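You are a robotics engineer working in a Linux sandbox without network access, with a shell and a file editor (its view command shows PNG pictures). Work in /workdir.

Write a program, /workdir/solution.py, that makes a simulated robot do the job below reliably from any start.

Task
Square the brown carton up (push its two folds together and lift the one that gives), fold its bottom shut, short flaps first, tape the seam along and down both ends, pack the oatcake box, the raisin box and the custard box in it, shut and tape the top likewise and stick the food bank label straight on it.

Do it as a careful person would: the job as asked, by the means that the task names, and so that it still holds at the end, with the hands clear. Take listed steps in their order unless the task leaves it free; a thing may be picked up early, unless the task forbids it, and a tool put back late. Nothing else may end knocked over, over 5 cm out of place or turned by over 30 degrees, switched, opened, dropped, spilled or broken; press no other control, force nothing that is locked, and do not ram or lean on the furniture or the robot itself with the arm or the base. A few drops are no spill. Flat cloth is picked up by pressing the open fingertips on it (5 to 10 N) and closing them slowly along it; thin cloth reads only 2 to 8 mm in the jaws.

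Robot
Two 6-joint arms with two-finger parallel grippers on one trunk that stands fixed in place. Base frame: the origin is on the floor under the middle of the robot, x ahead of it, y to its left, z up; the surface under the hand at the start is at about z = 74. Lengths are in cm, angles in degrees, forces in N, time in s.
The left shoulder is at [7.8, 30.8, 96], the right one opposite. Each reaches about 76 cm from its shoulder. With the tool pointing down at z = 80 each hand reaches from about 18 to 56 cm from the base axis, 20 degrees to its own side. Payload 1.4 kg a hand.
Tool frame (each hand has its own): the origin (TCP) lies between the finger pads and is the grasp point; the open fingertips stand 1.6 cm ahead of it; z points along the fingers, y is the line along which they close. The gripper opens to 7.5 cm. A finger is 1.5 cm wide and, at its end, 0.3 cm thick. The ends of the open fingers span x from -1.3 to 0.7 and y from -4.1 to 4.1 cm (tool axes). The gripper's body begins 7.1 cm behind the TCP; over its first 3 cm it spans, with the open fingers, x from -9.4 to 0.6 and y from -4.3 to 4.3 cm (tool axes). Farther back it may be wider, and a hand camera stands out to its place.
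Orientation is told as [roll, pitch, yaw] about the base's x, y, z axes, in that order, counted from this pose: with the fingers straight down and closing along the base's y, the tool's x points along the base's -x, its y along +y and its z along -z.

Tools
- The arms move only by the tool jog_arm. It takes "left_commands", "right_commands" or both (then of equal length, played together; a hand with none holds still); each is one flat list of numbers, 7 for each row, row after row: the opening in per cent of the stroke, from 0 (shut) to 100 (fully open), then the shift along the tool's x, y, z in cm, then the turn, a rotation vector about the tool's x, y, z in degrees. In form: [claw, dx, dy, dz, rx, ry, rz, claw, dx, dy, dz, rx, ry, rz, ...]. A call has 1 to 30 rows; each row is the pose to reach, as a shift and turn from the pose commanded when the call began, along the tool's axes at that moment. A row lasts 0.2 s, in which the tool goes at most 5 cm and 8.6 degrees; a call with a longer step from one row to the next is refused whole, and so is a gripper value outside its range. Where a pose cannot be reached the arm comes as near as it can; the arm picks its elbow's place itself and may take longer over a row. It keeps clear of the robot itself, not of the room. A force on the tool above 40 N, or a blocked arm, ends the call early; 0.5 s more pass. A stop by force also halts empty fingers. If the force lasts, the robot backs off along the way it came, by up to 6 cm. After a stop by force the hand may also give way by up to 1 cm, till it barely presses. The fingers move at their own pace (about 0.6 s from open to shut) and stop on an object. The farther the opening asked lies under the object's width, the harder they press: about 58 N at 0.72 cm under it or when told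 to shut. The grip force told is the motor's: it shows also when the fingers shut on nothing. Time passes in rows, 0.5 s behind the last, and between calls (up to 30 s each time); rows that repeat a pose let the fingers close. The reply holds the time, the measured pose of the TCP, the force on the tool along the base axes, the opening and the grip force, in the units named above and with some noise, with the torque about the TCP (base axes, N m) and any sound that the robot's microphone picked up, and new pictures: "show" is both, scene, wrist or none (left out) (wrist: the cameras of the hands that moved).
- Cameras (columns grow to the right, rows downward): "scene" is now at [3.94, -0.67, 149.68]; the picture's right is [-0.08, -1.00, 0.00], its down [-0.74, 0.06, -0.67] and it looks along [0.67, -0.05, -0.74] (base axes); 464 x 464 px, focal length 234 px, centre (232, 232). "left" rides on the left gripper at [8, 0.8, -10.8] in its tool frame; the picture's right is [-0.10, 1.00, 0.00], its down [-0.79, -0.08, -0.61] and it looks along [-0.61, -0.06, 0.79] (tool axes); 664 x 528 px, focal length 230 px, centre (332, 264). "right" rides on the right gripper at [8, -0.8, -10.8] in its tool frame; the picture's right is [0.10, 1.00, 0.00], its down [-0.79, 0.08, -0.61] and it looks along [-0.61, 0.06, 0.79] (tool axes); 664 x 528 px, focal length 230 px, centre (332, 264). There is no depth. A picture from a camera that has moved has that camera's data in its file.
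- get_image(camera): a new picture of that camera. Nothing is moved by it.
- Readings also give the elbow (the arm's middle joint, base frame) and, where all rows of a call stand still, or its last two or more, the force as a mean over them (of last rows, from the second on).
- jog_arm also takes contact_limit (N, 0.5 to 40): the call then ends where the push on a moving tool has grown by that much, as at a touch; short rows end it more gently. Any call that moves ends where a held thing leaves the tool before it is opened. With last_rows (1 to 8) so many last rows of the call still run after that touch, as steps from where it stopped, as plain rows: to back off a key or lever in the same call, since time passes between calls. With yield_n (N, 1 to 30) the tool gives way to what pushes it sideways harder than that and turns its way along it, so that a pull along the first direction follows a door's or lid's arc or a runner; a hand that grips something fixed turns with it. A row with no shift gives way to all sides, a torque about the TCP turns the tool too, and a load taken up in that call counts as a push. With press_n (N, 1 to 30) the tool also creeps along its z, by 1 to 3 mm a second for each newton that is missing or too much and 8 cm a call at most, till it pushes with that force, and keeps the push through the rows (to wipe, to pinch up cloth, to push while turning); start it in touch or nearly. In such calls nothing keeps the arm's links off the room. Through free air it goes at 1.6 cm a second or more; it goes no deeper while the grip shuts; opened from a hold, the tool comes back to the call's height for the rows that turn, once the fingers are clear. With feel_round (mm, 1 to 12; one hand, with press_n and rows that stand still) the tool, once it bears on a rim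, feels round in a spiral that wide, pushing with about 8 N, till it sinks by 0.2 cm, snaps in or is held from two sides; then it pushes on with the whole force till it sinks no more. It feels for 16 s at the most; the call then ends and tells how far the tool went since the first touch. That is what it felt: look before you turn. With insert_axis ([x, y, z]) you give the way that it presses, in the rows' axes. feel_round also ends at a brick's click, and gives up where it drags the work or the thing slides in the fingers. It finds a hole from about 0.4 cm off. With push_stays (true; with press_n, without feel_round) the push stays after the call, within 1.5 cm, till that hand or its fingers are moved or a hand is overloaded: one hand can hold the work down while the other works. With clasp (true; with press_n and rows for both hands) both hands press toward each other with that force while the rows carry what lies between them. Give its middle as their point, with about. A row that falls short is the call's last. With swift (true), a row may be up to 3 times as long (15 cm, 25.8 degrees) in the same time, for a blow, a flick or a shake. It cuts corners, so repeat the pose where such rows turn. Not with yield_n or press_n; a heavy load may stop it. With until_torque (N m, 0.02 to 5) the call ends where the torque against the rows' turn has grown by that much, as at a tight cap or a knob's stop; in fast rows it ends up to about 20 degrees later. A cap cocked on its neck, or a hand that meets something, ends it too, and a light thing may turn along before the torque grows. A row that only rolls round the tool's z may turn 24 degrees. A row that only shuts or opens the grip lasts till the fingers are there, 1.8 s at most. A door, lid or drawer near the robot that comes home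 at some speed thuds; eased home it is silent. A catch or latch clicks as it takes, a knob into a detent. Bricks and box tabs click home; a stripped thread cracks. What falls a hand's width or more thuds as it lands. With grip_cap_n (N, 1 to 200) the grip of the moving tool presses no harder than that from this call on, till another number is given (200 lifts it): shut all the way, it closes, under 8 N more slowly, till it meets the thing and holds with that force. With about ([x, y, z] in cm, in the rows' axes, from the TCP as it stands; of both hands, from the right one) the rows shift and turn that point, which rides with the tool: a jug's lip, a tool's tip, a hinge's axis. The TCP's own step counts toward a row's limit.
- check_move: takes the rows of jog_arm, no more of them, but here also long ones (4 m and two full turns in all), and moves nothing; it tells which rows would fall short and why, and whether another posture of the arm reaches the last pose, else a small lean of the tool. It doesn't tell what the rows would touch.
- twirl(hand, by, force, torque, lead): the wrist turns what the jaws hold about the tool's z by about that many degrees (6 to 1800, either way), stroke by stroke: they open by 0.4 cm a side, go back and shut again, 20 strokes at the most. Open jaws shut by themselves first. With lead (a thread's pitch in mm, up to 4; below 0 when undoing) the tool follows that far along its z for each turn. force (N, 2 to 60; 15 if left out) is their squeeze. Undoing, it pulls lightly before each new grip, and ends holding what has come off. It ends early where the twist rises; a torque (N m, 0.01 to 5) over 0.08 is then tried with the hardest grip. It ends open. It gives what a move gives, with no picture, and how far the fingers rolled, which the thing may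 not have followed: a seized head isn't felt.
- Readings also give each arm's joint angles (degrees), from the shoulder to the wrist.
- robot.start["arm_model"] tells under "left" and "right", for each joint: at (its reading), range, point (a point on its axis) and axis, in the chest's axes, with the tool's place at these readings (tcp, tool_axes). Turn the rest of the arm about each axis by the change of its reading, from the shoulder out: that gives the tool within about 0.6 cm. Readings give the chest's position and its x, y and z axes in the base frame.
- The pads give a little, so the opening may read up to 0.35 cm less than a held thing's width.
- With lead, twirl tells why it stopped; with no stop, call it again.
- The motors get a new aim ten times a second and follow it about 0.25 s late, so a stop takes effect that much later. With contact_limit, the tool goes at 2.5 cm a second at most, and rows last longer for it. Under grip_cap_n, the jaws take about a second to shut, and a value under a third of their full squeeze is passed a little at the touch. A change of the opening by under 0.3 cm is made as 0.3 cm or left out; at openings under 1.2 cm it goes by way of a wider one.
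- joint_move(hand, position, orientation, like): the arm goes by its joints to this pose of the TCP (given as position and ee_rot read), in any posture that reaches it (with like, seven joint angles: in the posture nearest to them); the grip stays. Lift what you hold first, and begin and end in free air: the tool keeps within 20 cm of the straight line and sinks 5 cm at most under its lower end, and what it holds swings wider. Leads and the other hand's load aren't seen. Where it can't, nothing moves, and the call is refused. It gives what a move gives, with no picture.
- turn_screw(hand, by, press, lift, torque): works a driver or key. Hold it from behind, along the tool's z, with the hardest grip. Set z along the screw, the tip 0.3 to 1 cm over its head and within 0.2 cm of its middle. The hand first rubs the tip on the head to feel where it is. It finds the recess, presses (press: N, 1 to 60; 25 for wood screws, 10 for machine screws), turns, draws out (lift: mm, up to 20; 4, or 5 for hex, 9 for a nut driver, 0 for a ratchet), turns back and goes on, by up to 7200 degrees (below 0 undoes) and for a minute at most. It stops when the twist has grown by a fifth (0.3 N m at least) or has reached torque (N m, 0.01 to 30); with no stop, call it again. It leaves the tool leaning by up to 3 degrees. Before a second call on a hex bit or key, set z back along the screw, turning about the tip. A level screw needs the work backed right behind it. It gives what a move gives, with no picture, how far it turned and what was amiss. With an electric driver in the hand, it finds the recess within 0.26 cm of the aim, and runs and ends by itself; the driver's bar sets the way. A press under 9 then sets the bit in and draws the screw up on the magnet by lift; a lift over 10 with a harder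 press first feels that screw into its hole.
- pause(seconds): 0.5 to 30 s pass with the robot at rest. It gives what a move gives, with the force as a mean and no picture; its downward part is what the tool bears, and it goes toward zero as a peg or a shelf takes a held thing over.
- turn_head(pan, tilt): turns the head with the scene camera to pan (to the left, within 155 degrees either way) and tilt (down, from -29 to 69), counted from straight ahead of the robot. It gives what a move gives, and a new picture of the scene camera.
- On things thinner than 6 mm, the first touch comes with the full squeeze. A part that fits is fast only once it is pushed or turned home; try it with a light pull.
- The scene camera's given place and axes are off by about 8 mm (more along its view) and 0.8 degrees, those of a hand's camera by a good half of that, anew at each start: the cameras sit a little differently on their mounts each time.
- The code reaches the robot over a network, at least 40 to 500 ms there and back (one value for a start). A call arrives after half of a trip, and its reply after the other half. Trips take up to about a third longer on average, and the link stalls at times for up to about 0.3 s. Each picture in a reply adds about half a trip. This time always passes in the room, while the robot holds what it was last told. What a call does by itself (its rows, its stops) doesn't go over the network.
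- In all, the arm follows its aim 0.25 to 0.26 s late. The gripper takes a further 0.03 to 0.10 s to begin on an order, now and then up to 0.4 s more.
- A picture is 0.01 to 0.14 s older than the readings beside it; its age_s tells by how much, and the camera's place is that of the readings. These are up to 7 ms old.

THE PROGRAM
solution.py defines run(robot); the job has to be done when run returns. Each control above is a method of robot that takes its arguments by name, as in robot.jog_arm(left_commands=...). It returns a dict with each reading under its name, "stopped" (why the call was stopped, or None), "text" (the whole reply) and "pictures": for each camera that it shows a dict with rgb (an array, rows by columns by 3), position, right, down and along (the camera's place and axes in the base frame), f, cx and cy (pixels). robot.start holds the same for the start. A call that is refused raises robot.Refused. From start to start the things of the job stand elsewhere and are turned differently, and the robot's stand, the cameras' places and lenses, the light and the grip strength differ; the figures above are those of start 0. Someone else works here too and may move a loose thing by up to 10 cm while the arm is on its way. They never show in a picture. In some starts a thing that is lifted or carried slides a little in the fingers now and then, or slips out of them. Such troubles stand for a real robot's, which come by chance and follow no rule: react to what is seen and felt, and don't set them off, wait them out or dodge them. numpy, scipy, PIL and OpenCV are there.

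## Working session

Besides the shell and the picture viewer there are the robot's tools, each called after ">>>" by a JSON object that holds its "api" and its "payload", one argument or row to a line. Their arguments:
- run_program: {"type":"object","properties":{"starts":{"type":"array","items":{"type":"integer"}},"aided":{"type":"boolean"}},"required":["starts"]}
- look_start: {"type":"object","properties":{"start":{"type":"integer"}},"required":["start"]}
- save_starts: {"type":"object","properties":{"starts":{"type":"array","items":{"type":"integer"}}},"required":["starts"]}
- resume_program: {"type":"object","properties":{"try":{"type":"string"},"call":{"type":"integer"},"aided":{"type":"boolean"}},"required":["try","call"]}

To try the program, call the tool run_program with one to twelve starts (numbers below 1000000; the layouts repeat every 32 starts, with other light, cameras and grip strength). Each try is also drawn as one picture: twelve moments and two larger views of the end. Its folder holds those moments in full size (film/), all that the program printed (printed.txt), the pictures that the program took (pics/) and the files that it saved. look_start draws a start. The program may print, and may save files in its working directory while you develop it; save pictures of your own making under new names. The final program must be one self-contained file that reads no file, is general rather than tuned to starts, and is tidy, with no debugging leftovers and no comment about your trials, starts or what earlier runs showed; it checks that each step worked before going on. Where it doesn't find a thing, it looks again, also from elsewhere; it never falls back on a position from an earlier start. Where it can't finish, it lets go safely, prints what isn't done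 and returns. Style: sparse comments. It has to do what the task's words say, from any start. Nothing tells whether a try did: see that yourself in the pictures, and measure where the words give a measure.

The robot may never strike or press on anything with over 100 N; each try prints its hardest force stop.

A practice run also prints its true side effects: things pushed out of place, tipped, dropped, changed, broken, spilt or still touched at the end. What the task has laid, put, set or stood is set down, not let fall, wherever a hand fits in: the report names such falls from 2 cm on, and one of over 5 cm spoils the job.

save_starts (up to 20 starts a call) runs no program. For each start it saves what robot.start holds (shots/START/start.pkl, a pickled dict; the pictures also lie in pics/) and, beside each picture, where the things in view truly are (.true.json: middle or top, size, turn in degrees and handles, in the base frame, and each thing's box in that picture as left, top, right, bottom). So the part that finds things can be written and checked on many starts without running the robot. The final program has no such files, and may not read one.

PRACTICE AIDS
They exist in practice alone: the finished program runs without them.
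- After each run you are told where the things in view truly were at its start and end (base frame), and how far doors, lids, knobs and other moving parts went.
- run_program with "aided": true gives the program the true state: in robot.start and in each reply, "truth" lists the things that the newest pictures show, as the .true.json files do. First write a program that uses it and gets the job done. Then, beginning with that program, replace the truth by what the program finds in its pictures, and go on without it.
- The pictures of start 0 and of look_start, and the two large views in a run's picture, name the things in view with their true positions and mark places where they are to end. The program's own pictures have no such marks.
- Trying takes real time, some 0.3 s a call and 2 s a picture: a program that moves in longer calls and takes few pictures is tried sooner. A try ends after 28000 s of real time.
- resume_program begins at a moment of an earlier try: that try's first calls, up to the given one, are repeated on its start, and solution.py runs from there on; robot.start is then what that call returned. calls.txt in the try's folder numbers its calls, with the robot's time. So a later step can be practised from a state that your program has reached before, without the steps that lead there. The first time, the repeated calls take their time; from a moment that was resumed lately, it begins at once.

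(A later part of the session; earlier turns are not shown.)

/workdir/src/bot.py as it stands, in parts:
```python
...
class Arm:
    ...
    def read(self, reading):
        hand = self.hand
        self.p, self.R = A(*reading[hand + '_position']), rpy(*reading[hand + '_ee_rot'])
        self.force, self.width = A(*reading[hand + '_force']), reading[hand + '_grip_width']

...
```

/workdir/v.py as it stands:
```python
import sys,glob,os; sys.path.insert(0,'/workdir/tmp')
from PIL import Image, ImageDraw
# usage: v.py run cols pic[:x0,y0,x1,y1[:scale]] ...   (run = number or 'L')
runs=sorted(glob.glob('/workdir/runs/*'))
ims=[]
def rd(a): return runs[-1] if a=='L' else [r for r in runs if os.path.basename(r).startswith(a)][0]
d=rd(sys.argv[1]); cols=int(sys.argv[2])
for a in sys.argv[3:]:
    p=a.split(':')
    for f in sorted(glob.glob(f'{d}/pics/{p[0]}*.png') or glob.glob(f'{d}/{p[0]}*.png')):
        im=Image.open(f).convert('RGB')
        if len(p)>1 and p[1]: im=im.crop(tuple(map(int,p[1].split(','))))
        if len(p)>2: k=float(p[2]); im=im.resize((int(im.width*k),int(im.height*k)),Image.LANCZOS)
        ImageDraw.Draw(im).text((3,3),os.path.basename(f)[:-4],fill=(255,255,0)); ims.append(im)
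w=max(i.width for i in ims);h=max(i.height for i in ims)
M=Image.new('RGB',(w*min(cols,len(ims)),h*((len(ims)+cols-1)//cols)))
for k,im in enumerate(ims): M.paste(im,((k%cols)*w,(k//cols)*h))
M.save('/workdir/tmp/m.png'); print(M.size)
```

```bash
cd /workdir; for i in 16 19 20 21 22 23 24 25; do echo "#### exp$i"; cat src/exp$i.py; done; cat tmp/gk.py tmp/lay2.py
```

```text
#### exp16
def flat(b):
    t = peek(b)['brown carton front bottom flap']
    W = rotv(Z * (heading(t['axis']) - 90))
    return A(*t['pivot'][:2], 74) + W @ X * 5.1, W

def run(robot):
    b = Body(robot)
    t = truth(b)['brown carton']; c, W = A(*t['centre'][:2], 74), rotv(Z * (t['yaw'] + 90))
    RL = W @ rotv(-Y * 30) @ rotv(-X * 10) @ lean(0, 0, -90)
    at = TIP
    P = lambda x, z, f=(0, 0, 0): Aim(c + W @ A(x - 12.6, -1.5, z), RL, at, f=W @ A(*f), grip=0)
    RR = W @ rotv([48, 0, 0]) @ lean(0, 22)
    b.move(P(-1.8, 9), Aim(c + W @ A(-10, -28.5, 12), RR, grip=0), swing=True); say(b, 'over')
    b.move(P(-1.8, -0.8), Aim(c + W @ A(-10, -28.5, -0.6), RR, grip=0), step=1.2); say(b, 'down')
    z0, zr = b.left.point(at)[2] - 74, b.right.point()[2] - 74
    b.move(P(-1.8, z0, (0, 0, -15))); z15 = b.left.point(at)[2] - 74; print('table', round(z0, 2), round(z15, 2))
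    x = 1.0
    for dz in (0.6, 0.85, 0.4):
        b.move([P(x - 2.5, z0 + dz + 0.4), P(x - 1.8, z0 + dz)], step=0.6); b.steady('left', within=0.12)
        b.move(P(x, z0 + dz), step=0.5, ); say(b, "in")
        b.move(P(x, z0 + 0.35, (0, 0, -15))); h = b.left.point(at)[2] - 74 - z15; print('height', round(h, 2))
        if 0.12 < h < 0.55: break
        b.move(P(x, z0 + 1.2)); x += 0.5
    b.move(P(x, z0 + 0.35, (3, 0, -22)))
    c, W = flat(b); say(b, 'pin')
    b.v = c, W, zr; checkpoint(b, 'pin')
    def S(th, out=0, f=0):
        tilt = np.interp(th, [0, 30, 80, 140], [48, 45, 25, 20])
        up = np.interp(th, [0, 20, 60, 90], [0, 0.8, 1.6, 0])
        r = np.interp(th, [60, 90], [15, 13.4])
        n = A(0, sin(th), cos(th))
        p = A(-10, -11.3 - r * cos(th), zr + r * sin(th)) - n * (0.35 + out) * (th > 60) - Y * out * (th <= 60)
        F = f * (Y if th < 90 else n)
        return Aim(c + W @ p, W @ rotv([tilt, 0, 0]) @ lean(0, 22), TIP + A(0, 0.35 * up, -up), f=W @ F, grip=0)
    b.move(right=[S(0, 2).but(Z * 0.3), S(0, -1).but(Z * 0.3)], step=0.6); say(b, 'touch')
    b.move(right=[S(t, 0, 6) for t in (0, 3, 10, 20, 30, 45, 60)], step=1.2, show='scene'); say(b, 60)
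    for th in (90, 120, 140):
        b.move(right=[S(t, 0, 4) for t in (th - 15, th)], step=1.2, show='scene'); say(b, th)
    b.take(robot.pause(seconds=8))
    b.move(right=[S(t, 1) for t in (130, 115, 100)] + [S(91, 6)], step=1.5, show='scene'); say(b, 'off')
    b.move(b.left.aim.but((-2, 2, 2.5), f=(0, 0, 0)), step=1, show='scene'); say(b, 'off')
    checkpoint(b, 'square')
#### exp19
def flat(b):
    t = peek(b)['brown carton front bottom flap']
    W = rotv(Z * (heading(t['axis']) - 90))
    return A(*t['pivot'][:2], 74) + W @ X * 5.1, W

def run(robot):
    b = Body(robot)
    restore(b); c, W, zr = b.v
    def S(th, out=0, f=0):
        tilt = np.interp(th, [0, 30, 80, 140], [48, 45, 25, 20])
        up = np.interp(th, [0, 20, 60, 90], [0, 0.8, 1.6, 0])
        r = np.interp(th, [60, 90], [15, 13.4])
        n = A(0, sin(th), cos(th))
        p = A(np.interp(th, [45, 100], [-10, 1]), -11.3 - r * cos(th), zr + r * sin(th)) - n * (0.35 + out) * (th > 60) - Y * out * (th <= 60)
        F = f * (Y if th < 90 else n)
        return Aim(c + W @ p, W @ rotv([tilt, 0, 0]) @ lean(0, np.interp(th, [30, 100], [22, 5])), TIP + A(0, 0.35 * up, -up), f=W @ F, grip=0)
    b.move(right=[S(0, 2).but(Z * 0.3), S(0, -1).but(Z * 0.3)], step=0.6); say(b, 'touch')
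    b.move(right=[S(t, 0, 6) for t in (0, 3, 10, 20, 30, 45, 60)], step=1.2, show='scene'); say(b, 60)
    for th in (90, 120, 140):
        b.move(right=[S(t, 0, 4) for t in (th - 15, th)], step=1.2, show='scene'); say(b, th)
    b.take(robot.pause(seconds=8))
    b.move(right=[S(t, 1) for t in (130, 115, 100)] + [S(91, 6)], step=1.5, show='scene'); say(b, 'off')
    b.move(b.left.aim.but((-2, 2, 2.5), f=(0, 0, 0)), step=1, show='scene'); say(b, 'off')
    checkpoint(b, 'square')
    flip(b)

def flip(b):
    T = peek(b); t = T['brown carton front bottom flap']; th = T['brown carton left wall']['now']
    yaw = heading(t['axis']) - 90; W = rotv(Z * yaw)
    c = A(*t['pivot'][:2], 74.2) + W @ A(5.1, -7.5 * cos(th), 7.5)
    def hand(h, c, beta, yaw, out=0, f=0):
        a, s = 32, SIDE[h]
        W = rotv(Z * yaw); n = -s * Y; d = A(sin(beta), 0, cos(beta))
        R = W @ frame(n * cos(a) + d * sin(a), s * (d * cos(a) - n * sin(a)))
        return Aim(c - W @ n * (11.5 + out), R, f=W @ n * f + Z * (f > 0) * 0.65, grip=100)
    both = lambda *a, **k: (hand('left', *a, **k), hand('right', *a, **k))
    c = c + Z * 0.6
    b.move(b.left.aim.but((-1, 14, 10)), b.right.aim.but((0, -6, 5)))
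    b.move(*both(c + Z * 9, 120, yaw, 6), swing=True); say(b, 'over')
    b.move(*both(c, 107, yaw, 3)); b.steady('left', 'right'); say(b, 'near')
    b.move(*both(c, 107, yaw, -0.8), step=1); say(b, 'touch')
    w, F = (norm(b.left.point() - b.right.point())) / 2 - 11.5, 4.5
    b.move(*both(c, 107, yaw, w, F), show='scene'); say(b, 'clasp')
    c2 = A(39, -4, 90)
    b.move(*both(c + A(-1, 0, 2.5), 107, yaw, w, F), step=1, show='scene'); say(b, 'lift')
    for k in range(1, 5):
        t = min(1, k / 2)
        b.move(*both((c + A(-1, 0, 2.5)) * (1 - t) + c2 * t, 107 + k * 90 / 4, yaw * (1 - t), w, F), step=1, turn=3, show='scene'); say(b, k)
    b.move(*both(c2 - Z * 3.5, 197, 0, w, F), step=1, show='scene'); say(b, 'down')
    b.move(*both(c2 - Z * 3.5, 197, 0, w, 0), step=1)
    b.move(*both(c2 - Z * 3.5, 190, 0, 5, 0), step=1, show='scene'); say(b, 'off')
    checkpoint(b, 'stand')
#### exp20
def run(robot):
    b = Body(robot)
    restore(b)
    T = peek(b); t = T['brown carton back bottom flap']
    yaw0 = heading(t['axis']); yaw0 = wrap(yaw0 - 90, 180); W = rotv(Z * yaw0)
    print(t, yaw0)
    far = A(*t['pivot'][:2], 74) + W @ X * 17.7
    end = A(39 - 7.5, -6, 74)
    def P(phi, pitch=None, depth=2.5, grip=0, up=0.5, a=30):
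        k = np.interp(phi, [20, 90], [0, 1]); W = rotv(Z * yaw0 * (1 - k))
        pitch = max(phi, 20) if pitch is None else pitch
        d, n = A(cos(phi), 0, -sin(phi)), A(sin(phi), 0, cos(phi))
        p = far * (1 - k) + end * k + W @ ((depth - 25.2) * d + 15.3 * n - Y * 0) + Z * up
        z = A(cos(pitch), 0, -sin(pitch)) * cos(a) + Y * sin(a); y = -A(sin(pitch), 0, cos(pitch))
        return Aim(p, W @ np.column_stack([np.cross(y, z), y, z]), TCP, grip=grip)
    b.move(b.left.aim.but((-3, 14, 14)), b.right.aim.but((-3, -8, 8)))
    b.move(Aim((25, 40, 98), lean(0, 10)), P(0, 50, depth=-3, grip=100).but((0, -14, 3)), swing=True); say(b, 'side')
    b.move(right=[P(0, 35, depth=-3, grip=100, up=0), P(0, grip=100, up=0)], step=2, show='both'); say(b, 'in')
    b.move(right=[P(0, grip=40, up=0), P(10, grip=30), P(20, grip=20)], step=1.5, show='both'); say(b, 20)
    b.move(right=P(20), hold=4, grip_cap_n=20, show='both'); say(b, 'pinch'); print(b.right.width)
    for phi in (40, 60, 75, 90):
        b.move(right=[P(phi - 8), P(phi)], step=2, turn=3, show='scene'); say(b, phi)
    b.move(right=P(90, up=-0.2), step=1, show='scene'); say(b, 'down')
    b.move(right=P(90, up=-0.2, grip=50), hold=2); say(b, 'open')
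    b.move(right=P(90, 70, depth=-2.5, grip=70), step=1.5, show='scene'); say(b, 'off')
    checkpoint(b, 'stand')
#### exp21
def run(robot):
    b = Body(robot)
    restore(b)
    c, W = standing(b)
    def S(h, al, out=0, r=5.5):
        s = SIDE[h]; tilt = np.interp(al, [0, 90, 135], [50, 40, 25])
        n = A(0, s * cos(al), sin(al))
        p = A(0, s * (11.2 - r * sin(al)), -0.4 + r * cos(al)) + n * (0.3 + out)
        return Aim(c + W @ p, W @ lean(-s * 90, tilt), TIP + X * 0.5 * (al < 60), grip=0)
    both = lambda als, **k: ([S('left', a, **k) for a in als], [S('right', a, **k) for a in als])
    b.move(right=b.right.aim.but((-3, -14, 1)))
    b.move(*[[m.but(Z * 3) for m in w] for w in both([0], out=5)], swing=True)
    b.move(*both([0], out=1.5)); b.steady('left', 'right'); say(b, 'near')
    for seq in ([0, 15, 30], [45, 60], [75, 90]):
        b.move(*both(seq), step=1); say(b, seq[-1])
    b.move(*both([80, 60, 40], out=1.5), step=1, show='scene'); say(b, 'back')
    b.move(*both([60, 75, 90, 105, 120, 135]), step=1, show='scene'); say(b, 135)
    b.move(*both([115, 90, 70], out=1.5), step=1, show='scene'); say(b, 'back')
    b.move(*both([90, 105, 120, 135]), step=1); b.take(robot.pause(seconds=5)); say(b, 135)
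    b.move(*both([115, 90, 70], out=1.5), step=1, show='scene'); say(b, 'back')
    b.move(*both([50], out=4), step=2)
    for k in range(2):
        b.take(robot.pause(seconds=8)); peek(b, ['scene']); say(b, 'wait')
    checkpoint(b, 'short')
#### exp22
def run(robot):
    b = Body(robot)
    restore(b)
    c, W = standing(b)
    N = lambda h, al: W @ A(-SIDE[h] * cos(al), 0, sin(al))
    def L(h, al, out=0, r=6.2, f=0):
        s = -SIDE[h]
        p = A(s * (7.7 - r * sin(al)), 0 if h == 'right' else 1, r * cos(al))
        return Aim(c + W @ p + N(h, al) * (0.5 + out), W @ (lean(0, 60) if h == 'left' else lean(97, 55)), TIP, f=-N(h, al) * f, grip=100 * (h == 'left'))
    both = lambda als, **k: ([L('left', a, **k) for a in als], [L('right', a, **k) for a in als])
    b.move(b.left.aim.but((0, 4, 6)), b.right.aim.but((0, -4, 4)))
    b.move(*[[m.but(Z * 4) for m in w] for w in both([0], out=2.5)])
    b.move(*both([0], out=2)); b.steady('left', 'right'); say(b, 'near')
    b.move(*both([0]), step=1)
    f = {'left': 5, 'right': 5}
    for al in (8, 16, 28, 42, 58, 74, 90):
        b.move(*[L(h, al, f=f[h]) for h in HANDS], step=1, show='scene'); say(b, (al, round(f['left']), round(f['right'])))
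        for h in HANDS:
            f[h] = np.clip(f[h] + 2.5 * (b.arm[h].point() - b.arm[h].aim.p) @ N(h, al), 3, 12)
    b.take(robot.pause(seconds=10)); say(b, 'dwell')
    b.move(*both([75, 60, 45], out=1.5), step=1, show='scene'); say(b, 'back')
    b.move(b.left.aim.but((0, 5, 5)), b.right.aim.but((-2, -12, 4), R=lean(75, 50)), show='scene'); say(b, 'off')
    checkpoint(b, 'creased')
    H = lambda z, f=0: Aim(c + W @ A(0, 6, z), W @ lean(-90, 50), TIP, f=(0, 0, -f), grip=80)
    b.move(H(8)); b.steady('left')
    for z, f in ((4, 0), (2, 3), (0.4, 8), (0.4, 13)):
        b.move(H(z, f), step=1, show='scene'); say(b, z)
    checkpoint(b, 'held')
#### exp23
def run(robot):
    b = Body(robot)
    restore(b)
    c, W = standing(b)
    def S(h, al, out=0, r=5.5, f=0):
        s = SIDE[h]; tilt = np.interp(al, [0, 90, 135, 160], [50, 40, 22, 12])
        n = A(0, s * cos(al), sin(al))
        p = A(0, s * (11.2 - r * sin(al)), -0.4 + r * cos(al)) + n * (0.3 + out)
        return Aim(c + W @ p, W @ lean(-s * 90, tilt), TIP + X * 0.5 * (al < 60), f=-W @ n * f, grip=0)
    both = lambda als, **k: ([S('left', a, **k) for a in als], [S('right', a, **k) for a in als])
    for top, wait in ((135, 10), (135, 20), (160, 0.5), (160, 10)):
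        b.move(*both([75]), step=1.5)
        b.move(*both(np.linspace(90, top, 4), f=4), step=1); b.take(robot.pause(seconds=wait)); peek(b, ['scene']); say(b, (top, wait))
        b.move(*both(np.linspace(top - 15, 80, 4), out=1.5), step=1.5, show='scene'); say(b, 'back')
    b.move(*both([50], out=4), step=2)
    checkpoint(b, 'short')
#### exp24
def run(robot):
    b = Body(robot)
    restore(b)
    c, W = b.v
    P = lambda y, z, tilt, fy=0, fz=0: gun(c + W @ A(0, y, z), tilt, W, (0, fy, fz))
    b.move(right=P(-15, -4, 10), show='scene'); sayg(b, 'near')
    b.move(right=[P(-12.4, -4, 10), P(-12.4, -4, 10, 4)], step=0.7, hold=2, show='scene'); sayg(b, 'wall')
    b.move(right=P(-12.4, 0, 10, 4), step=0.7, show='scene'); sayg(b, 'up')
    b.move(right=[P(-12.2, 1.2, 10, 3, 0), P(-11, 1.8, 12, 1, -1), P(-10, 1.3, 14, 1, -6), P(-6, 1.3, 15, 1, -6)], step=0.7, show='scene'); sayg(b, 'top')
    checkpoint(b, 'top')
    b.move(right=P(-6, 6, 15), step=0.7, show='scene'); sayg(b, 'lift')
    b.move(right=P(-14, 12, 15), step=1, show='scene'); sayg(b, 'lift')
#### exp25
def run(robot):
    b = Body(robot)
    restore(b)
    c, W = b.v
    P = lambda y, z, tilt, fy=0, fz=0: gun(c + W @ A(-0.8, y, z), tilt, W, (0, fy, fz))
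    b.move(right=[P(-15, 4, 8), P(-10, 4, 8)]); b.steady('right'); sayg(b, 'near', ())
    for y, z, fy, fz in ((-10, 1.6, 0, 0), (-9, 1.2, 0, 0), (-8, 0.8, 0, 0), (-7, 0.4, 0, 0), (-6, 0, 0, 0), (-5, -0.4, 0, 0), (-4, -0.8, 0, 0), (-2, 1.3, 0, -4), (-10, 1.3, 0, -4)):
        b.move(right=P(y, z, 8, fy, fz), step=0.7, show='scene'); sayg(b, (y, z, fy, fz), ())
    b.move(right=[P(-10, 4, 8), P(-16, 4, 5)])
    b.move(b.left.aim.but((0, 2, 6), f=(0, 0, 0)), P(-15, -4, 5), step=1, show='scene'); say(b, 'free')
    for y, z in ((-12.2, -4), (-11.2, -4), (-10.2, -2.5), (-9.2, -1), (-8.2, -3)):
        b.move(right=P(y, z, 5), step=0.5, show='scene'); sayg(b, (y, z), ())
    b.move(right=P(-30, 5, 10), show='scene'); sayg(b, 'away', ())
    down(b)
    b.move(right=view('right', (36, -30, 102), (38, -14, 90)), swing=True, show='wrist')
import sys,json; sys.path.insert(0,'src')
from kin import *
np.set_printoptions(precision=0,suppress=True,linewidth=200)
def truth(n):
    T={}
    for c in ['left','right','scene']:
        for t in json.load(open(f'/workdir/shots/{n}/pics/000_{c}.true.json'))['things']: T[t['name']]=t
    return T
if __name__=='__main__':
  for n in range(32):
    T=truth(n); g=T.get('red tape gun'); c=T['brown carton']
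    if not g: print(n,'nogun'); continue
    a=np.radians(g['yaw']+10); xg=A(np.cos(a),np.sin(a),0); p=A(*g['handles'][0])+2*xg
    s=f"{n:2d} c{A(*c['centre'][:2])} {c['yaw']:4.0f} h{p[:2]} {g['yaw']:4.0f} |"
    for sg in (1,-1):
        for gam in (90,60,45,30):
            z=np.cos(np.radians(gam))*xg-np.sin(np.radians(gam))*Z
            q,m=ik('right',p,frame(z,sg*(xg+Z*(gam<90))))
            s+=f" {m:4.0f}"
        s+=' |'
    print(s)
import sys; sys.path.insert(0,'tmp')
from gk import *
np.set_printoptions(precision=0)
def rect(c,yaw,L,W):
    u=A(cos(yaw),sin(yaw)); v=A(-u[1],u[0]); c=A(*c[:2])
    return np.array([c+u*L/2*a+v*W/2*b for a,b in((1,1),(1,-1),(-1,-1),(-1,1))])
for n in range(32):
    T=truth(n); l=T.get('food bank label'); c=T.get('brown carton'); g=T.get('red tape gun')
    s=f"{n:2d} c{A(*c['centre'][:2])} {c['yaw']:4.0f}" if c else f'{n:2d} ?'
    if l: r=rect(l['centre'],l['yaw'],7.6,11.4); s+=f" label{A(*l['centre'][:2])} {l['yaw']:4.0f} front {r[:,0].min():.1f} y {r[:,1].min():.0f}..{r[:,1].max():.0f}"
    if g: s+=f" gun h{A(*g['handles'][0][:2])} {g['yaw']:3.0f}"
    s+=' '+' '.join(f"{A(*T[k]['centre'][:2],T[k]['yaw'])}" for k in('oatcake box','raisin box','custard box') if k in T)
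    print(s)
```

View /workdir/start0/pics/000_scene.png

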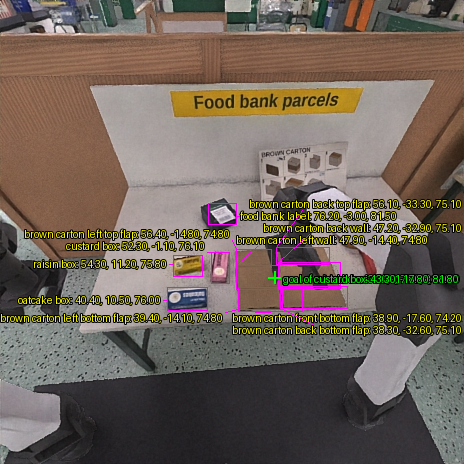

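```bash
cd /workdir; cat src/tiplib.py | head -70; ls runs | tr '\n' ' '; ls runs/021_start3 runs/021_start3/pics | head -40 | tr '\n' ' '; head -c 1500 runs/021_start3/printed.txt; ls shots/0 shots/0/pics; python3 -c "
import json;d=json.load(open('shots/0/pics/000_scene.true.json'));print(d.keys())
for t in d['things']:print(t)
print(open('shots/0/pics/000_scene.json').read())" | cut -c1-330
```

```text
TIP = 1.6
O = np.zeros(3)
def tip(h, p, R, f=(0, 0, 0), c=0, dy=0):
    return (*loaded(h, A(*p) + O - TIP * R[:, 2] - dy * R[:, 1], R, A(*f), A(*p) + O), c)
def tp(b, h, dy=0):
    p, R = b.pose(h); return p + TIP * R[:, 2] + dy * R[:, 1] - O
def say(b, tag, dy=0):
    print(tag, tp(b, 'left'), tp(b, 'right', dy), b.force('left'), b.force('right'), end=''); return tr(b, names=['brown carton'])
L = lambda p, R, f=(0, 0, 0), c=0, dy=0: tip('left', p, R, f, c, dy)
R = lambda p, R, f=(0, 0, 0), c=0, dy=0: tip('right', p, R, f, c, dy)
def spat(psi, tau, s): return rotv([0, 0, psi]) @ rotv([0, -tau, 0]) @ rpy(0, 0, 90 * s)
003_start2 004_start13 005_start13 006_start13 007_start13 008_start13 009_start13 010_start13 011_start13 012_start13 013_start13 014_start3 015_start13 016_start13 017_start13 018_start3 019_start3 020_start3 021_start3 021_start45 022_start3 023_start3 024_start3 025_start3 026_start3 027_start3 028_start3 029_start3 030_start3 031_start3 032_start3 033_start3 034_start3 035_start27 036_start27 037_start27 038_start27 039_start27 040_start27 041_start27 042_start27 043_start27 044_start27 045_start27 046_start27 047_start27 048_start27 049_start27 050_start27 051_start27 052_start27 runs/021_start3: calls.txt film film.png log.pkl pics printed.txt solution.py  runs/021_start3/pics: 000_left.json 000_left.png 000_right.json 000_right.png 000_scene.json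 000_scene.png shots/0:
pics
start.pkl

shots/0/pics:
000_left.json
000_left.png
000_left.true.json
000_right.json
000_right.png
000_right.true.json
000_scene.json
000_scene.png
000_scene.true.json
dict_keys(['time_s', 'things'])
{'name': 'brown carton', 'centre': [47.8, -18.0, 74.2], 'size': [22.0, 10.1, 0.4], 'yaw': -92.0, 'tilt': 0, 'foot_top_z': [74.0, 74.3]}
{'name': 'oatcake box', 'centre': [40.4, 10.5, 76.0], 'size': [13.0, 5.6, 4.0], 'yaw': 91.0, 'tilt': 0, 'foot_top_z': [74.0, 78.0], 'box': [167, 287, 207, 310]}
{'name': 'brown carton inside', 'top': [43.3, -17.8, 81.8], 'size': [20.8, 13.8], 'yaw': -92.0}
{'name': 'raisin box', 'centre': [54.3, 11.2, 75.8], 'size': [10.0, 5.4, 3.6], 'yaw': 98.0, 'tilt': 0, 'foot_top_z': [74.0, 77.6], 'box': [173, 255, 202, 276]}
{'name': 'custard box', 'centre': [52.3, -1.1, 76.1], 'size': [11.0, 5.5, 4.2], 'yaw': 171.0, 'tilt': 0, 'foot_top_z': [74.0, 78.2], 'box': [211, 252, 229, 283]}
{'name': 'food bank label', 'centre': [76.2, -3.0, 81.5], 'size': [7.6, 11.4, 0.0], 'yaw': -64.0, 'tilt': 0, 'foot_top_z': [81.4, 81.6], 'box': [208, 203, 236, 224]}
{'name': 'brown carton front bottom flap', 'centre': [38.9, -17.6, 74.2], 'handles': [[36.1, -13.9, 74.2]], 'moves': 'turns', 'axis': [0.04, 1.0, 0.0], 'pivot': [42.7, -17.8, 74.2], 'now': 0.0, 'shut_open': [90.0, 0.0], 'box': [238, 289, 302, 311]}
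{'name': 'brown carton left bottom flap', 'centre': [39.4, -14.1, 74.8], 'handles': [[36.4, -16.4, 74.9]], 'moves': 'turns', 'axis': [-0.04, -1.0, 0.03], 'pivot': [43.3, -14.3, 74.8], 'now': 0.0, 'shut_open': [90.0, 0.0], 'box': [238, 287, 282, 309]}
{'name': 'brown carton back bottom flap', 'centre': [38.3, -32.6, 75.1], 'handles': [[35.2, -36.0, 75.1]], 'moves': 'turns', 'axis': [-0.04, -1.0, 0.0], 'pivot': [42.1, -32.7, 75.1], 'now': 0.0, 'shut_open': [90.0, 0.0], 'box': [280, 286, 347, 308]}
{'name': 'brown carton left wall', 'centre': [47.9, -14.4, 74.8], 'moves': 'turns', 'axis': [-1.0, 0.04, 0.0], 'pivot': [47.6, -21.9, 74.9], 'now': 2.0, 'shut_open': [90.0, 0.0], 'box': [236, 265, 279, 289]}
{'name': 'brown carton back wall', 'centre': [47.2, -32.9, 75.1], 'moves': 'turns', 'axis': [-1.0, 0.04, 0.0], 'pivot': [46.8, -43.9, 74.9], 'now': 178.0, 'shut_open': [90.0, 0.0], 'box': [278, 262, 340, 288]}
{'name': 'brown carton left top flap', 'centre': [56.4, -14.8, 74.8], 'handles': [[59.4, -14.9, 74.8]], 'moves': 'turns', 'axis': [0.04, 1.0, -0.03], 'pivot': [52.6, -14.6, 74.8], 'now': 0.0, 'shut_open': [90.0, 0.0], 'box': [236, 249, 271, 267]}
{'name': 'brown carton front top flap', 'centre': [56.7, -18.3, 74.2], 'handles': [[59.6, -18.4, 74.2]], 'moves': 'turns', 'axis': [-0.04, -1.0, 0.0], 'pivot': [52.8, -18.2, 74.2], 'now': 0.0, 'shut_open': [90.0, 0.0]}
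{'name': 'brown carton back top flap', 'centre': [56.1, -33.3, 75.1], 'handles': [[59.0, -33.4, 75.1]], 'moves': 'turns', 'axis': [0.04, 1.0, 0.0], 'pivot': [52.3, -33.1, 75.1], 'now': 0.0, 'shut_open': [90.0, 0.0], 'box': [276, 247, 329, 264]}
{"position": [3.94, -0.67, 149.68], "right": [-0.0776, -0.997, 0.0], "down": [-0.7426, 0.0578, -0.6672], "along": [0.6652, -0.0518, -0.7449], "f": 233.6, "cx": 232.0, "cy": 232.0, "age_s": 0.044}
```

```bash
cd /workdir; python3 v.py 048 4 film/ >/dev/null; ls runs/048_start27 runs/048_start27/film runs/048_start27/pics | tr '\n' ' '
```

```text
runs/048_start27: calls.txt ck_gun.pkl ck_top.pkl film film.png log.pkl pics printed.txt solution.py  runs/048_start27/film: 00_186s.png 01_196s.png 02_215s.png 03_226s.png 04_227s.png 05_240s.png 06_254s.png 07_255s.png 08_257s.png 09_259s.png 10_264s.png 11_264s.png  runs/048_start27/pics: 127_scene.json 127_scene.png 128_scene.json 128_scene.png 136_scene.json 136_scene.png 143_right.json 143_right.png 143_scene.json 143_scene.png 144_right.json 144_right.png 144_scene.json 144_scene.png 145_right.json 145_right.png 145_scene.json 145_scene.png 146_right.json 146_right.png 146_scene.json 146_scene.png 
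```

```bash
cd /workdir; python3 v.py 048 2 film/03 film/06 film/09 136_scene
```

```text
(1280, 928)
```

View /workdir/tmp/m.png

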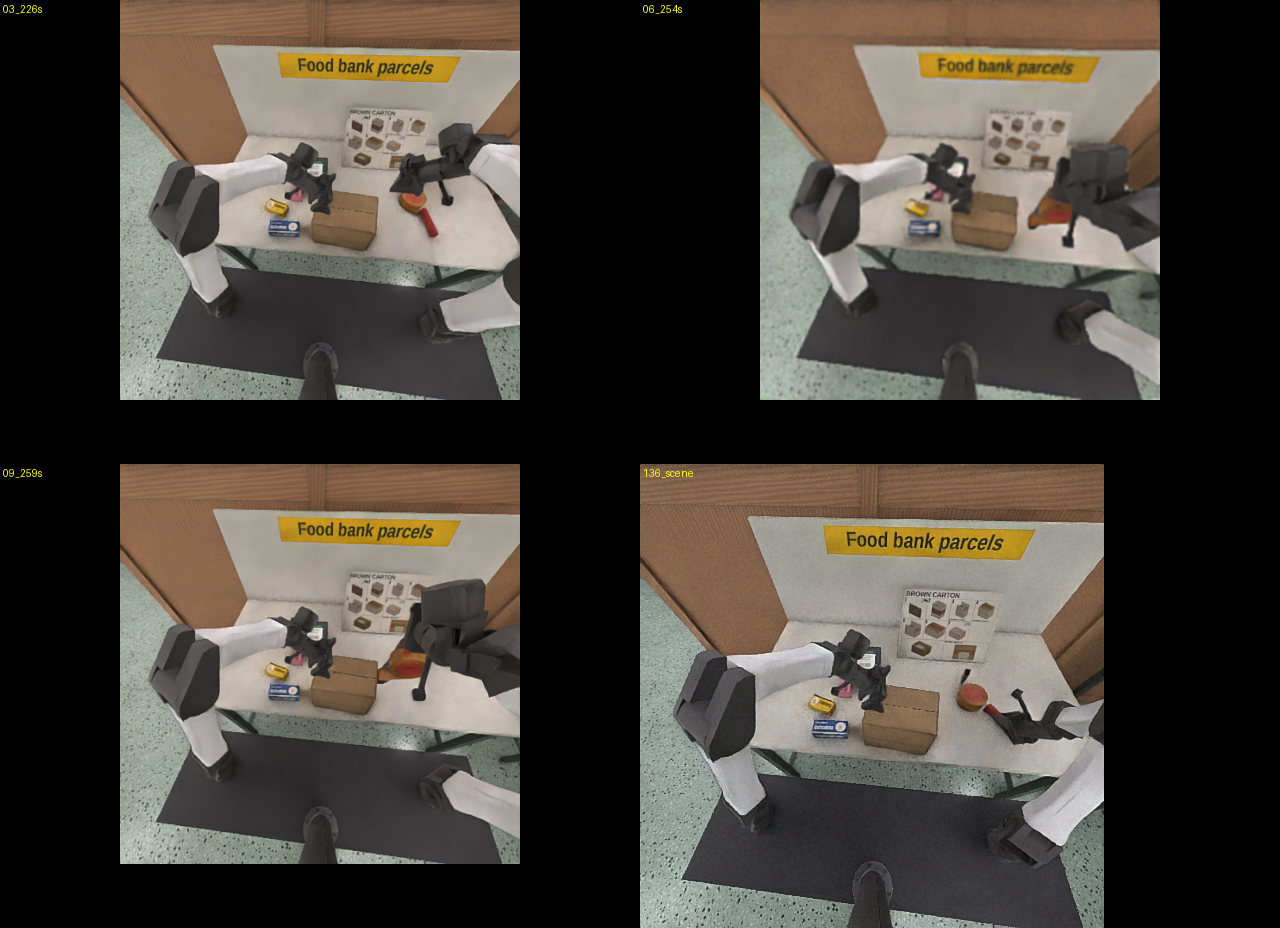

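```bash
cd /workdir; python3 tmp/lay2.py; grep -n "turn_head" -B3 -A2 src/exp1[0-5].py | head -40
```

```text
 0 c[ 48. -18.]  -92 label[76. -3.]  -64 front 69.4 y -9..3 [40. 10. 91.] [54. 11. 98.] [ 52.  -1. 171.]
 1 c[ 52. -22.]  -90 label[ 74. -10.]  -90 front 68.3 y -14..-6 [ 40.   3. 114.] [ 51.   0. -94.] [ 62.  -1. -52.]
 2 c[ 37. -12.]  -90 label[59.  0.]  -90 front 53.3 y -4..4 gun h[ 34. -53.]  10 [ 26.   6. -99.] [37.  6. 72.] [  48.   11. -106.]
 3 c[47. -8.]  -90 label[69.  5.]  -90 front 63.3 y 1..9 gun h[ 44. -48.]  10 [34. 17. 64.] [48. 17. 84.] [  59.   16. -134.]
 4 c[ 41. -18.]  -84 label[ 70. -11.]  -64 front 63.4 y -17..-5 [  40.   10. -120.] [51.  5. 99.] [ 63.   7. -34.]
 5 c[47. -7.]  -93 label[61. 10.] -124 front 54.2 y 4..17 [ 38.  20. -72.] [ 48.  13. -81.] [  51.   29. -107.]
 6 c[47. -2.]  -90 label[69. 10.]  -90 front 63.3 y 6..14 gun h[ 44. -43.]  10 [ 35.  26. -80.] [46. 18.  4.] [54. 30. -5.]
 7 c[44. -7.]  -69 label[72. 13.]  -94 front 65.8 y 9..17 [ 40.  14. -96.] [ 50.  12. -80.] [ 57.  26. -90.]
 8 c[38. -4.]  -60 label[61.  8.]  -76 front 54.5 y 3..13 gun h[ 34. -41.]  11 [ 31.  27. -86.] [  40.   18. -109.] [ 52.  27. 120.]
 9 c[ 46. -17.]  -54 label[67.  3.]  -73 front 60.1 y -2..9 gun h[ 45. -57.]  24 [ 30.  14. -58.] [ 45.  18. -12.] [53.  5. 50.]
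10 c[41. -7.]  -90 label[64.  5.]  -90 front 58.3 y 1..9 gun h[ 40. -48.]  10 [32. 23. 75.] [ 49.  12. -51.] [63. 17.  4.]
11 c[ 46. -15.]  -91 label[70.  0.] -110 front 63.8 y -6..6 [  36.   20. -100.] [49.  7. 25.] [ 48.  21. -47.]
12 c[ 42. -18.]  -90 label[64. -5.]  -90 front 58.3 y -9..-1 gun h[ 40. -58.]  10 [ 31.   6. -97.] [ 39.   7. -88.] [  49.    8. -112.]
13 c[ 42. -18.]  -90 label[64. -5.]  -90 front 58.3 y -9..-1 gun h[ 40. -58.]  10 [  29.   12. -104.] [ 41.   5. -94.] [52.  9. 53.]
14 c[ 42. -18.]  -90 label[64. -5.]  -90 front 58.3 y -9..-1 gun h[ 40. -58.]  10 [ 30.  14. -99.] [29.  2. -4.] [ 58.   8. 157.]
15 c[49. -5.]  -80 label[77. 13.] -120 front 69.9 y 7..19 [42. 23. 94.] [  56.   14. -126.] [  60.   26. -169.]
16 ? label[70. -2.]  -93 front 64.5 y -6..3 [ 44.  20. -78.] [  47.    8. -179.] [ 62.  21. 148.]
17 c[ 33. -13.]  -89 label[54. -8.]  -88 front 48.6 y -12..-4 [  26.    7. -102.] [ 38.   6. -94.] [ 54.  11. 171.]
18 c[ 39. -16.]  -97 label[60.  6.]  -56 front 52.7 y 0..13 gun h[ 34. -59.]  25 [27. 14. 83.] [ 38.   6. -98.] [ 47.   7. -91.]
19 c[36. -8.]  -59 label[68.  7.]  -65 front 61.1 y 1..12 gun h[ 40. -51.]  30 [ 30.  16. -30.] [ 42.  22. -84.] [ 54.  17. -84.]
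20 c[45. -2.]  -70 label[63.  5.]  -59 front 56.5 y -1..11 gun h[ 40. -42.]  -8 [ 32.  18. -85.] [ 48.  26. -84.] [63. 21.  7.]
21 c[45. -4.]  -64 label[71. 16.] -119 front 64.4 y 10..22 gun h[ 44. -48.]  14 [40. 24. 80.] [  50.   17. -104.] [ 59.  22. -95.]
22 c[ 48. -13.]  -80 label[60.  8.]  -98 front 54.1 y 3..12 gun h[ 40. -52.]   3 [ 31.   8. -90.] [ 40.  11. -74.] [ 50.  16. 100.]
23 c[ 42. -16.]  -97 label[68. -3.]  -98 front 61.7 y -7..2 [ 31.  14. -79.] [42. 14. 64.] [  54.    6. -113.]
24 c[ 45. -11.]  -92 label[65.  6.]  -73 front 58.2 y 1..11 gun h[ 41. -54.]  20 [ 40.  21. 104.] [ 52.  24. -35.] [50. 10. 95.]
25 c[34. -6.]  -88 label[57.  0.]  -92 front 51.5 y -4..4 gun h[ 34. -47.]  25 [ 25.  31. -91.] [ 32.  17. 126.] [  49.   24. -117.]
26 c[ 53. -19.]  -93 label[ 71. -15.]  -88 front 65.6 y -19..-11 [  40.   10. -100.] [50.  4. 97.] [ 62.  11. 155.]
27 c[44. -4.]  -91 label[69. 10.]  -90 front 63.3 y 6..14 gun h[ 44. -43.]  10 [ 36.  20. -87.] [47. 26. 72.] [58. 18.  4.]
28 c[ 38. -12.]  -71 label[67.  8.] -102 front 60.4 y 3..13 [ 29.  20. -75.] [40. 16. 70.] [ 53.  12. -89.]
29 c[45. -2.]  -99 label[66. 21.] -111 front 59.7 y 15..26 gun h[ 38. -48.]  28 [31. 19. 97.] [ 42.  18. -70.] [ 53.  26. 123.]
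30 c[ 52. -12.]  -90 label[74.  0.]  -90 front 68.3 y -4..4 [  40.   19. -124.] [  53.    8. -132.] [68. 13. 50.]
31 c[ 48. -24.]  -79 label[ 70. -15.]  -87 front 64.2 y -19..-11 [ 45.  -2. -84.] [58. 14. 69.] [ 56.  -3. 168.]
```

View /workdir/tmp/lay0.png

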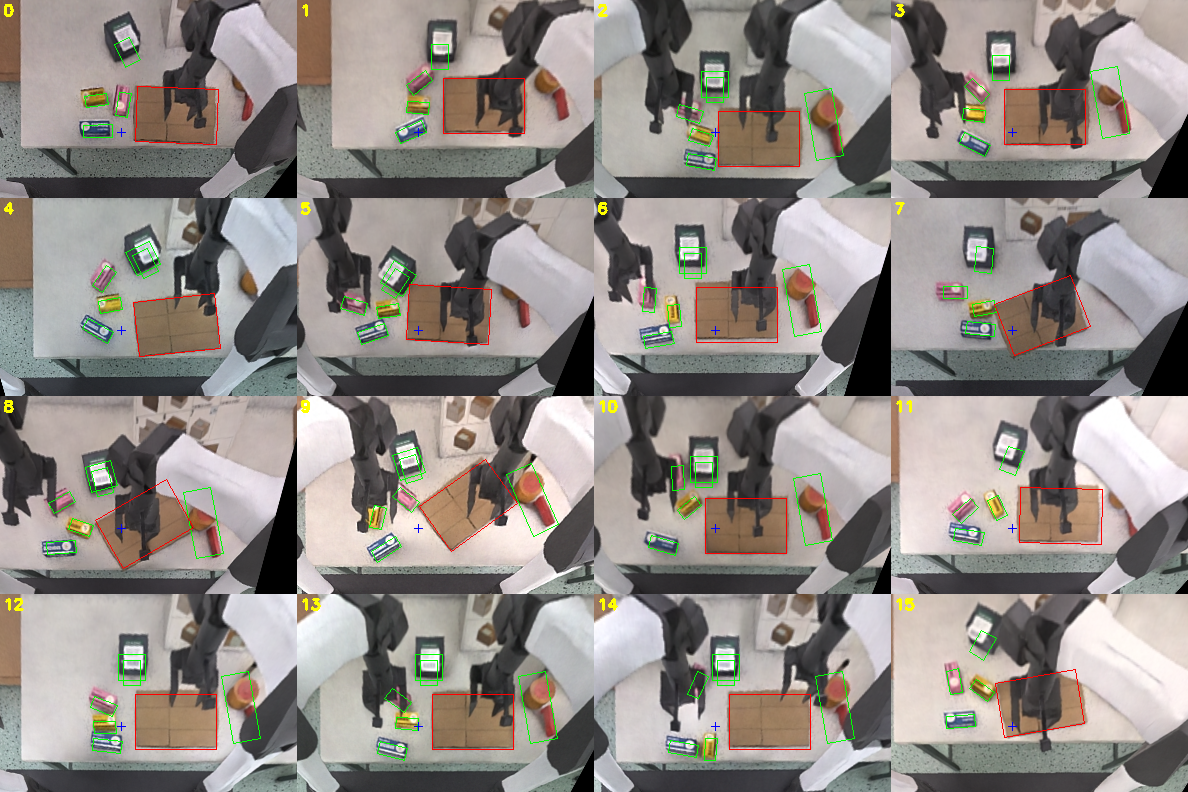

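```bash
cd /workdir; grep -n "turn_head" -B3 -A1 src/*.py | cut -c1-220 | head -30; grep -l turn_head runs/*/calls.txt; cat tmp/lay.py | head -30
```

```text
src/exp18.py-13-    def shot(cam):
src/exp18.py-14-        r = robot.get_image(camera=cam); out.append((r['pictures'][cam], b.left.p, b.left.R, b.left.width, b.right.p, b.right.R))
src/exp18.py-15-    b.move(Aim((40, 25, 88), lean(0, 0), TCP, grip=0), Aim((35, -40, 92), lean(0, 0), TCP), swing=True)
src/exp18.py:16:    b.take(robot.turn_head(pan=0, tilt=69)); shot('scene')
src/exp18.py-17-    b.move(right=view('right', (45, -8, 98), (42, 25, 98)), swing=True)
runs/038_start27/calls.txt
import sys,json,pickle; sys.path.insert(0,'tmp'); sys.path.insert(0,'src')
from gk import *
import cv2
def rect(c,yaw,L,W):
    u=A(cos(yaw),sin(yaw)); v=A(-u[1],u[0]); c=A(*c[:2])
    return np.array([c+u*L/2*a+v*W/2*b for a,b in((1,1),(1,-1),(-1,-1),(-1,1))])
S=2.2
def px(P): P=np.asarray(P); return np.stack([(55-P[...,1])*S,(100-P[...,0])*S],-1)
ims=[]
for n in range(32):
    T=truth(n); st=pickle.load(open(f'shots/{n}/start.pkl','rb')); p=st['pictures']['scene']
    v,u=np.mgrid[0:int(90*S),0:int(135*S)]
    P=np.stack([100-v/S,55-u/S,0*u+74.],-1)-A(*p['position'])
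    d=P@A(*p['along']); mx=(P@A(*p['right']))/d*p['f']+p['cx']; my=(P@A(*p['down']))/d*p['f']+p['cy']
    im=cv2.remap(np.ascontiguousarray(p['rgb'][...,::-1]),mx.astype('f4'),my.astype('f4'),cv2.INTER_LINEAR)
    for k,t in T.items():
        if k in('oatcake box','raisin box','custard box','label feeder','food bank label','red tape gun'):
            cv2.polylines(im,[px(rect(t['centre'],t['yaw'],*t['size'][:2])).astype('i4')],True,(0,255,0),1)
    c=T.get('brown carton') or dict(centre=[0,0,0],yaw=0); cc=A(*c['centre'][:2])+7.5*A(cos(c['yaw']),sin(c['yaw']))
    cv2.polylines(im,[px(rect(cc,c['yaw'],37,25)).astype('i4')],True,(0,0,255),1)
    cv2.drawMarker(im,tuple(px(A(40,0)).astype(int)),(255,0,0),cv2.MARKER_CROSS,8)
    cv2.putText(im,str(n),(3,15),0,.5,(0,255,255),2); ims.append(im)
for k in range(2):
    cv2.imwrite(f'tmp/lay{k}.png',np.vstack([np.hstack(ims[k*16+i*4:k*16+i*4+4]) for i in range(4)]))
```

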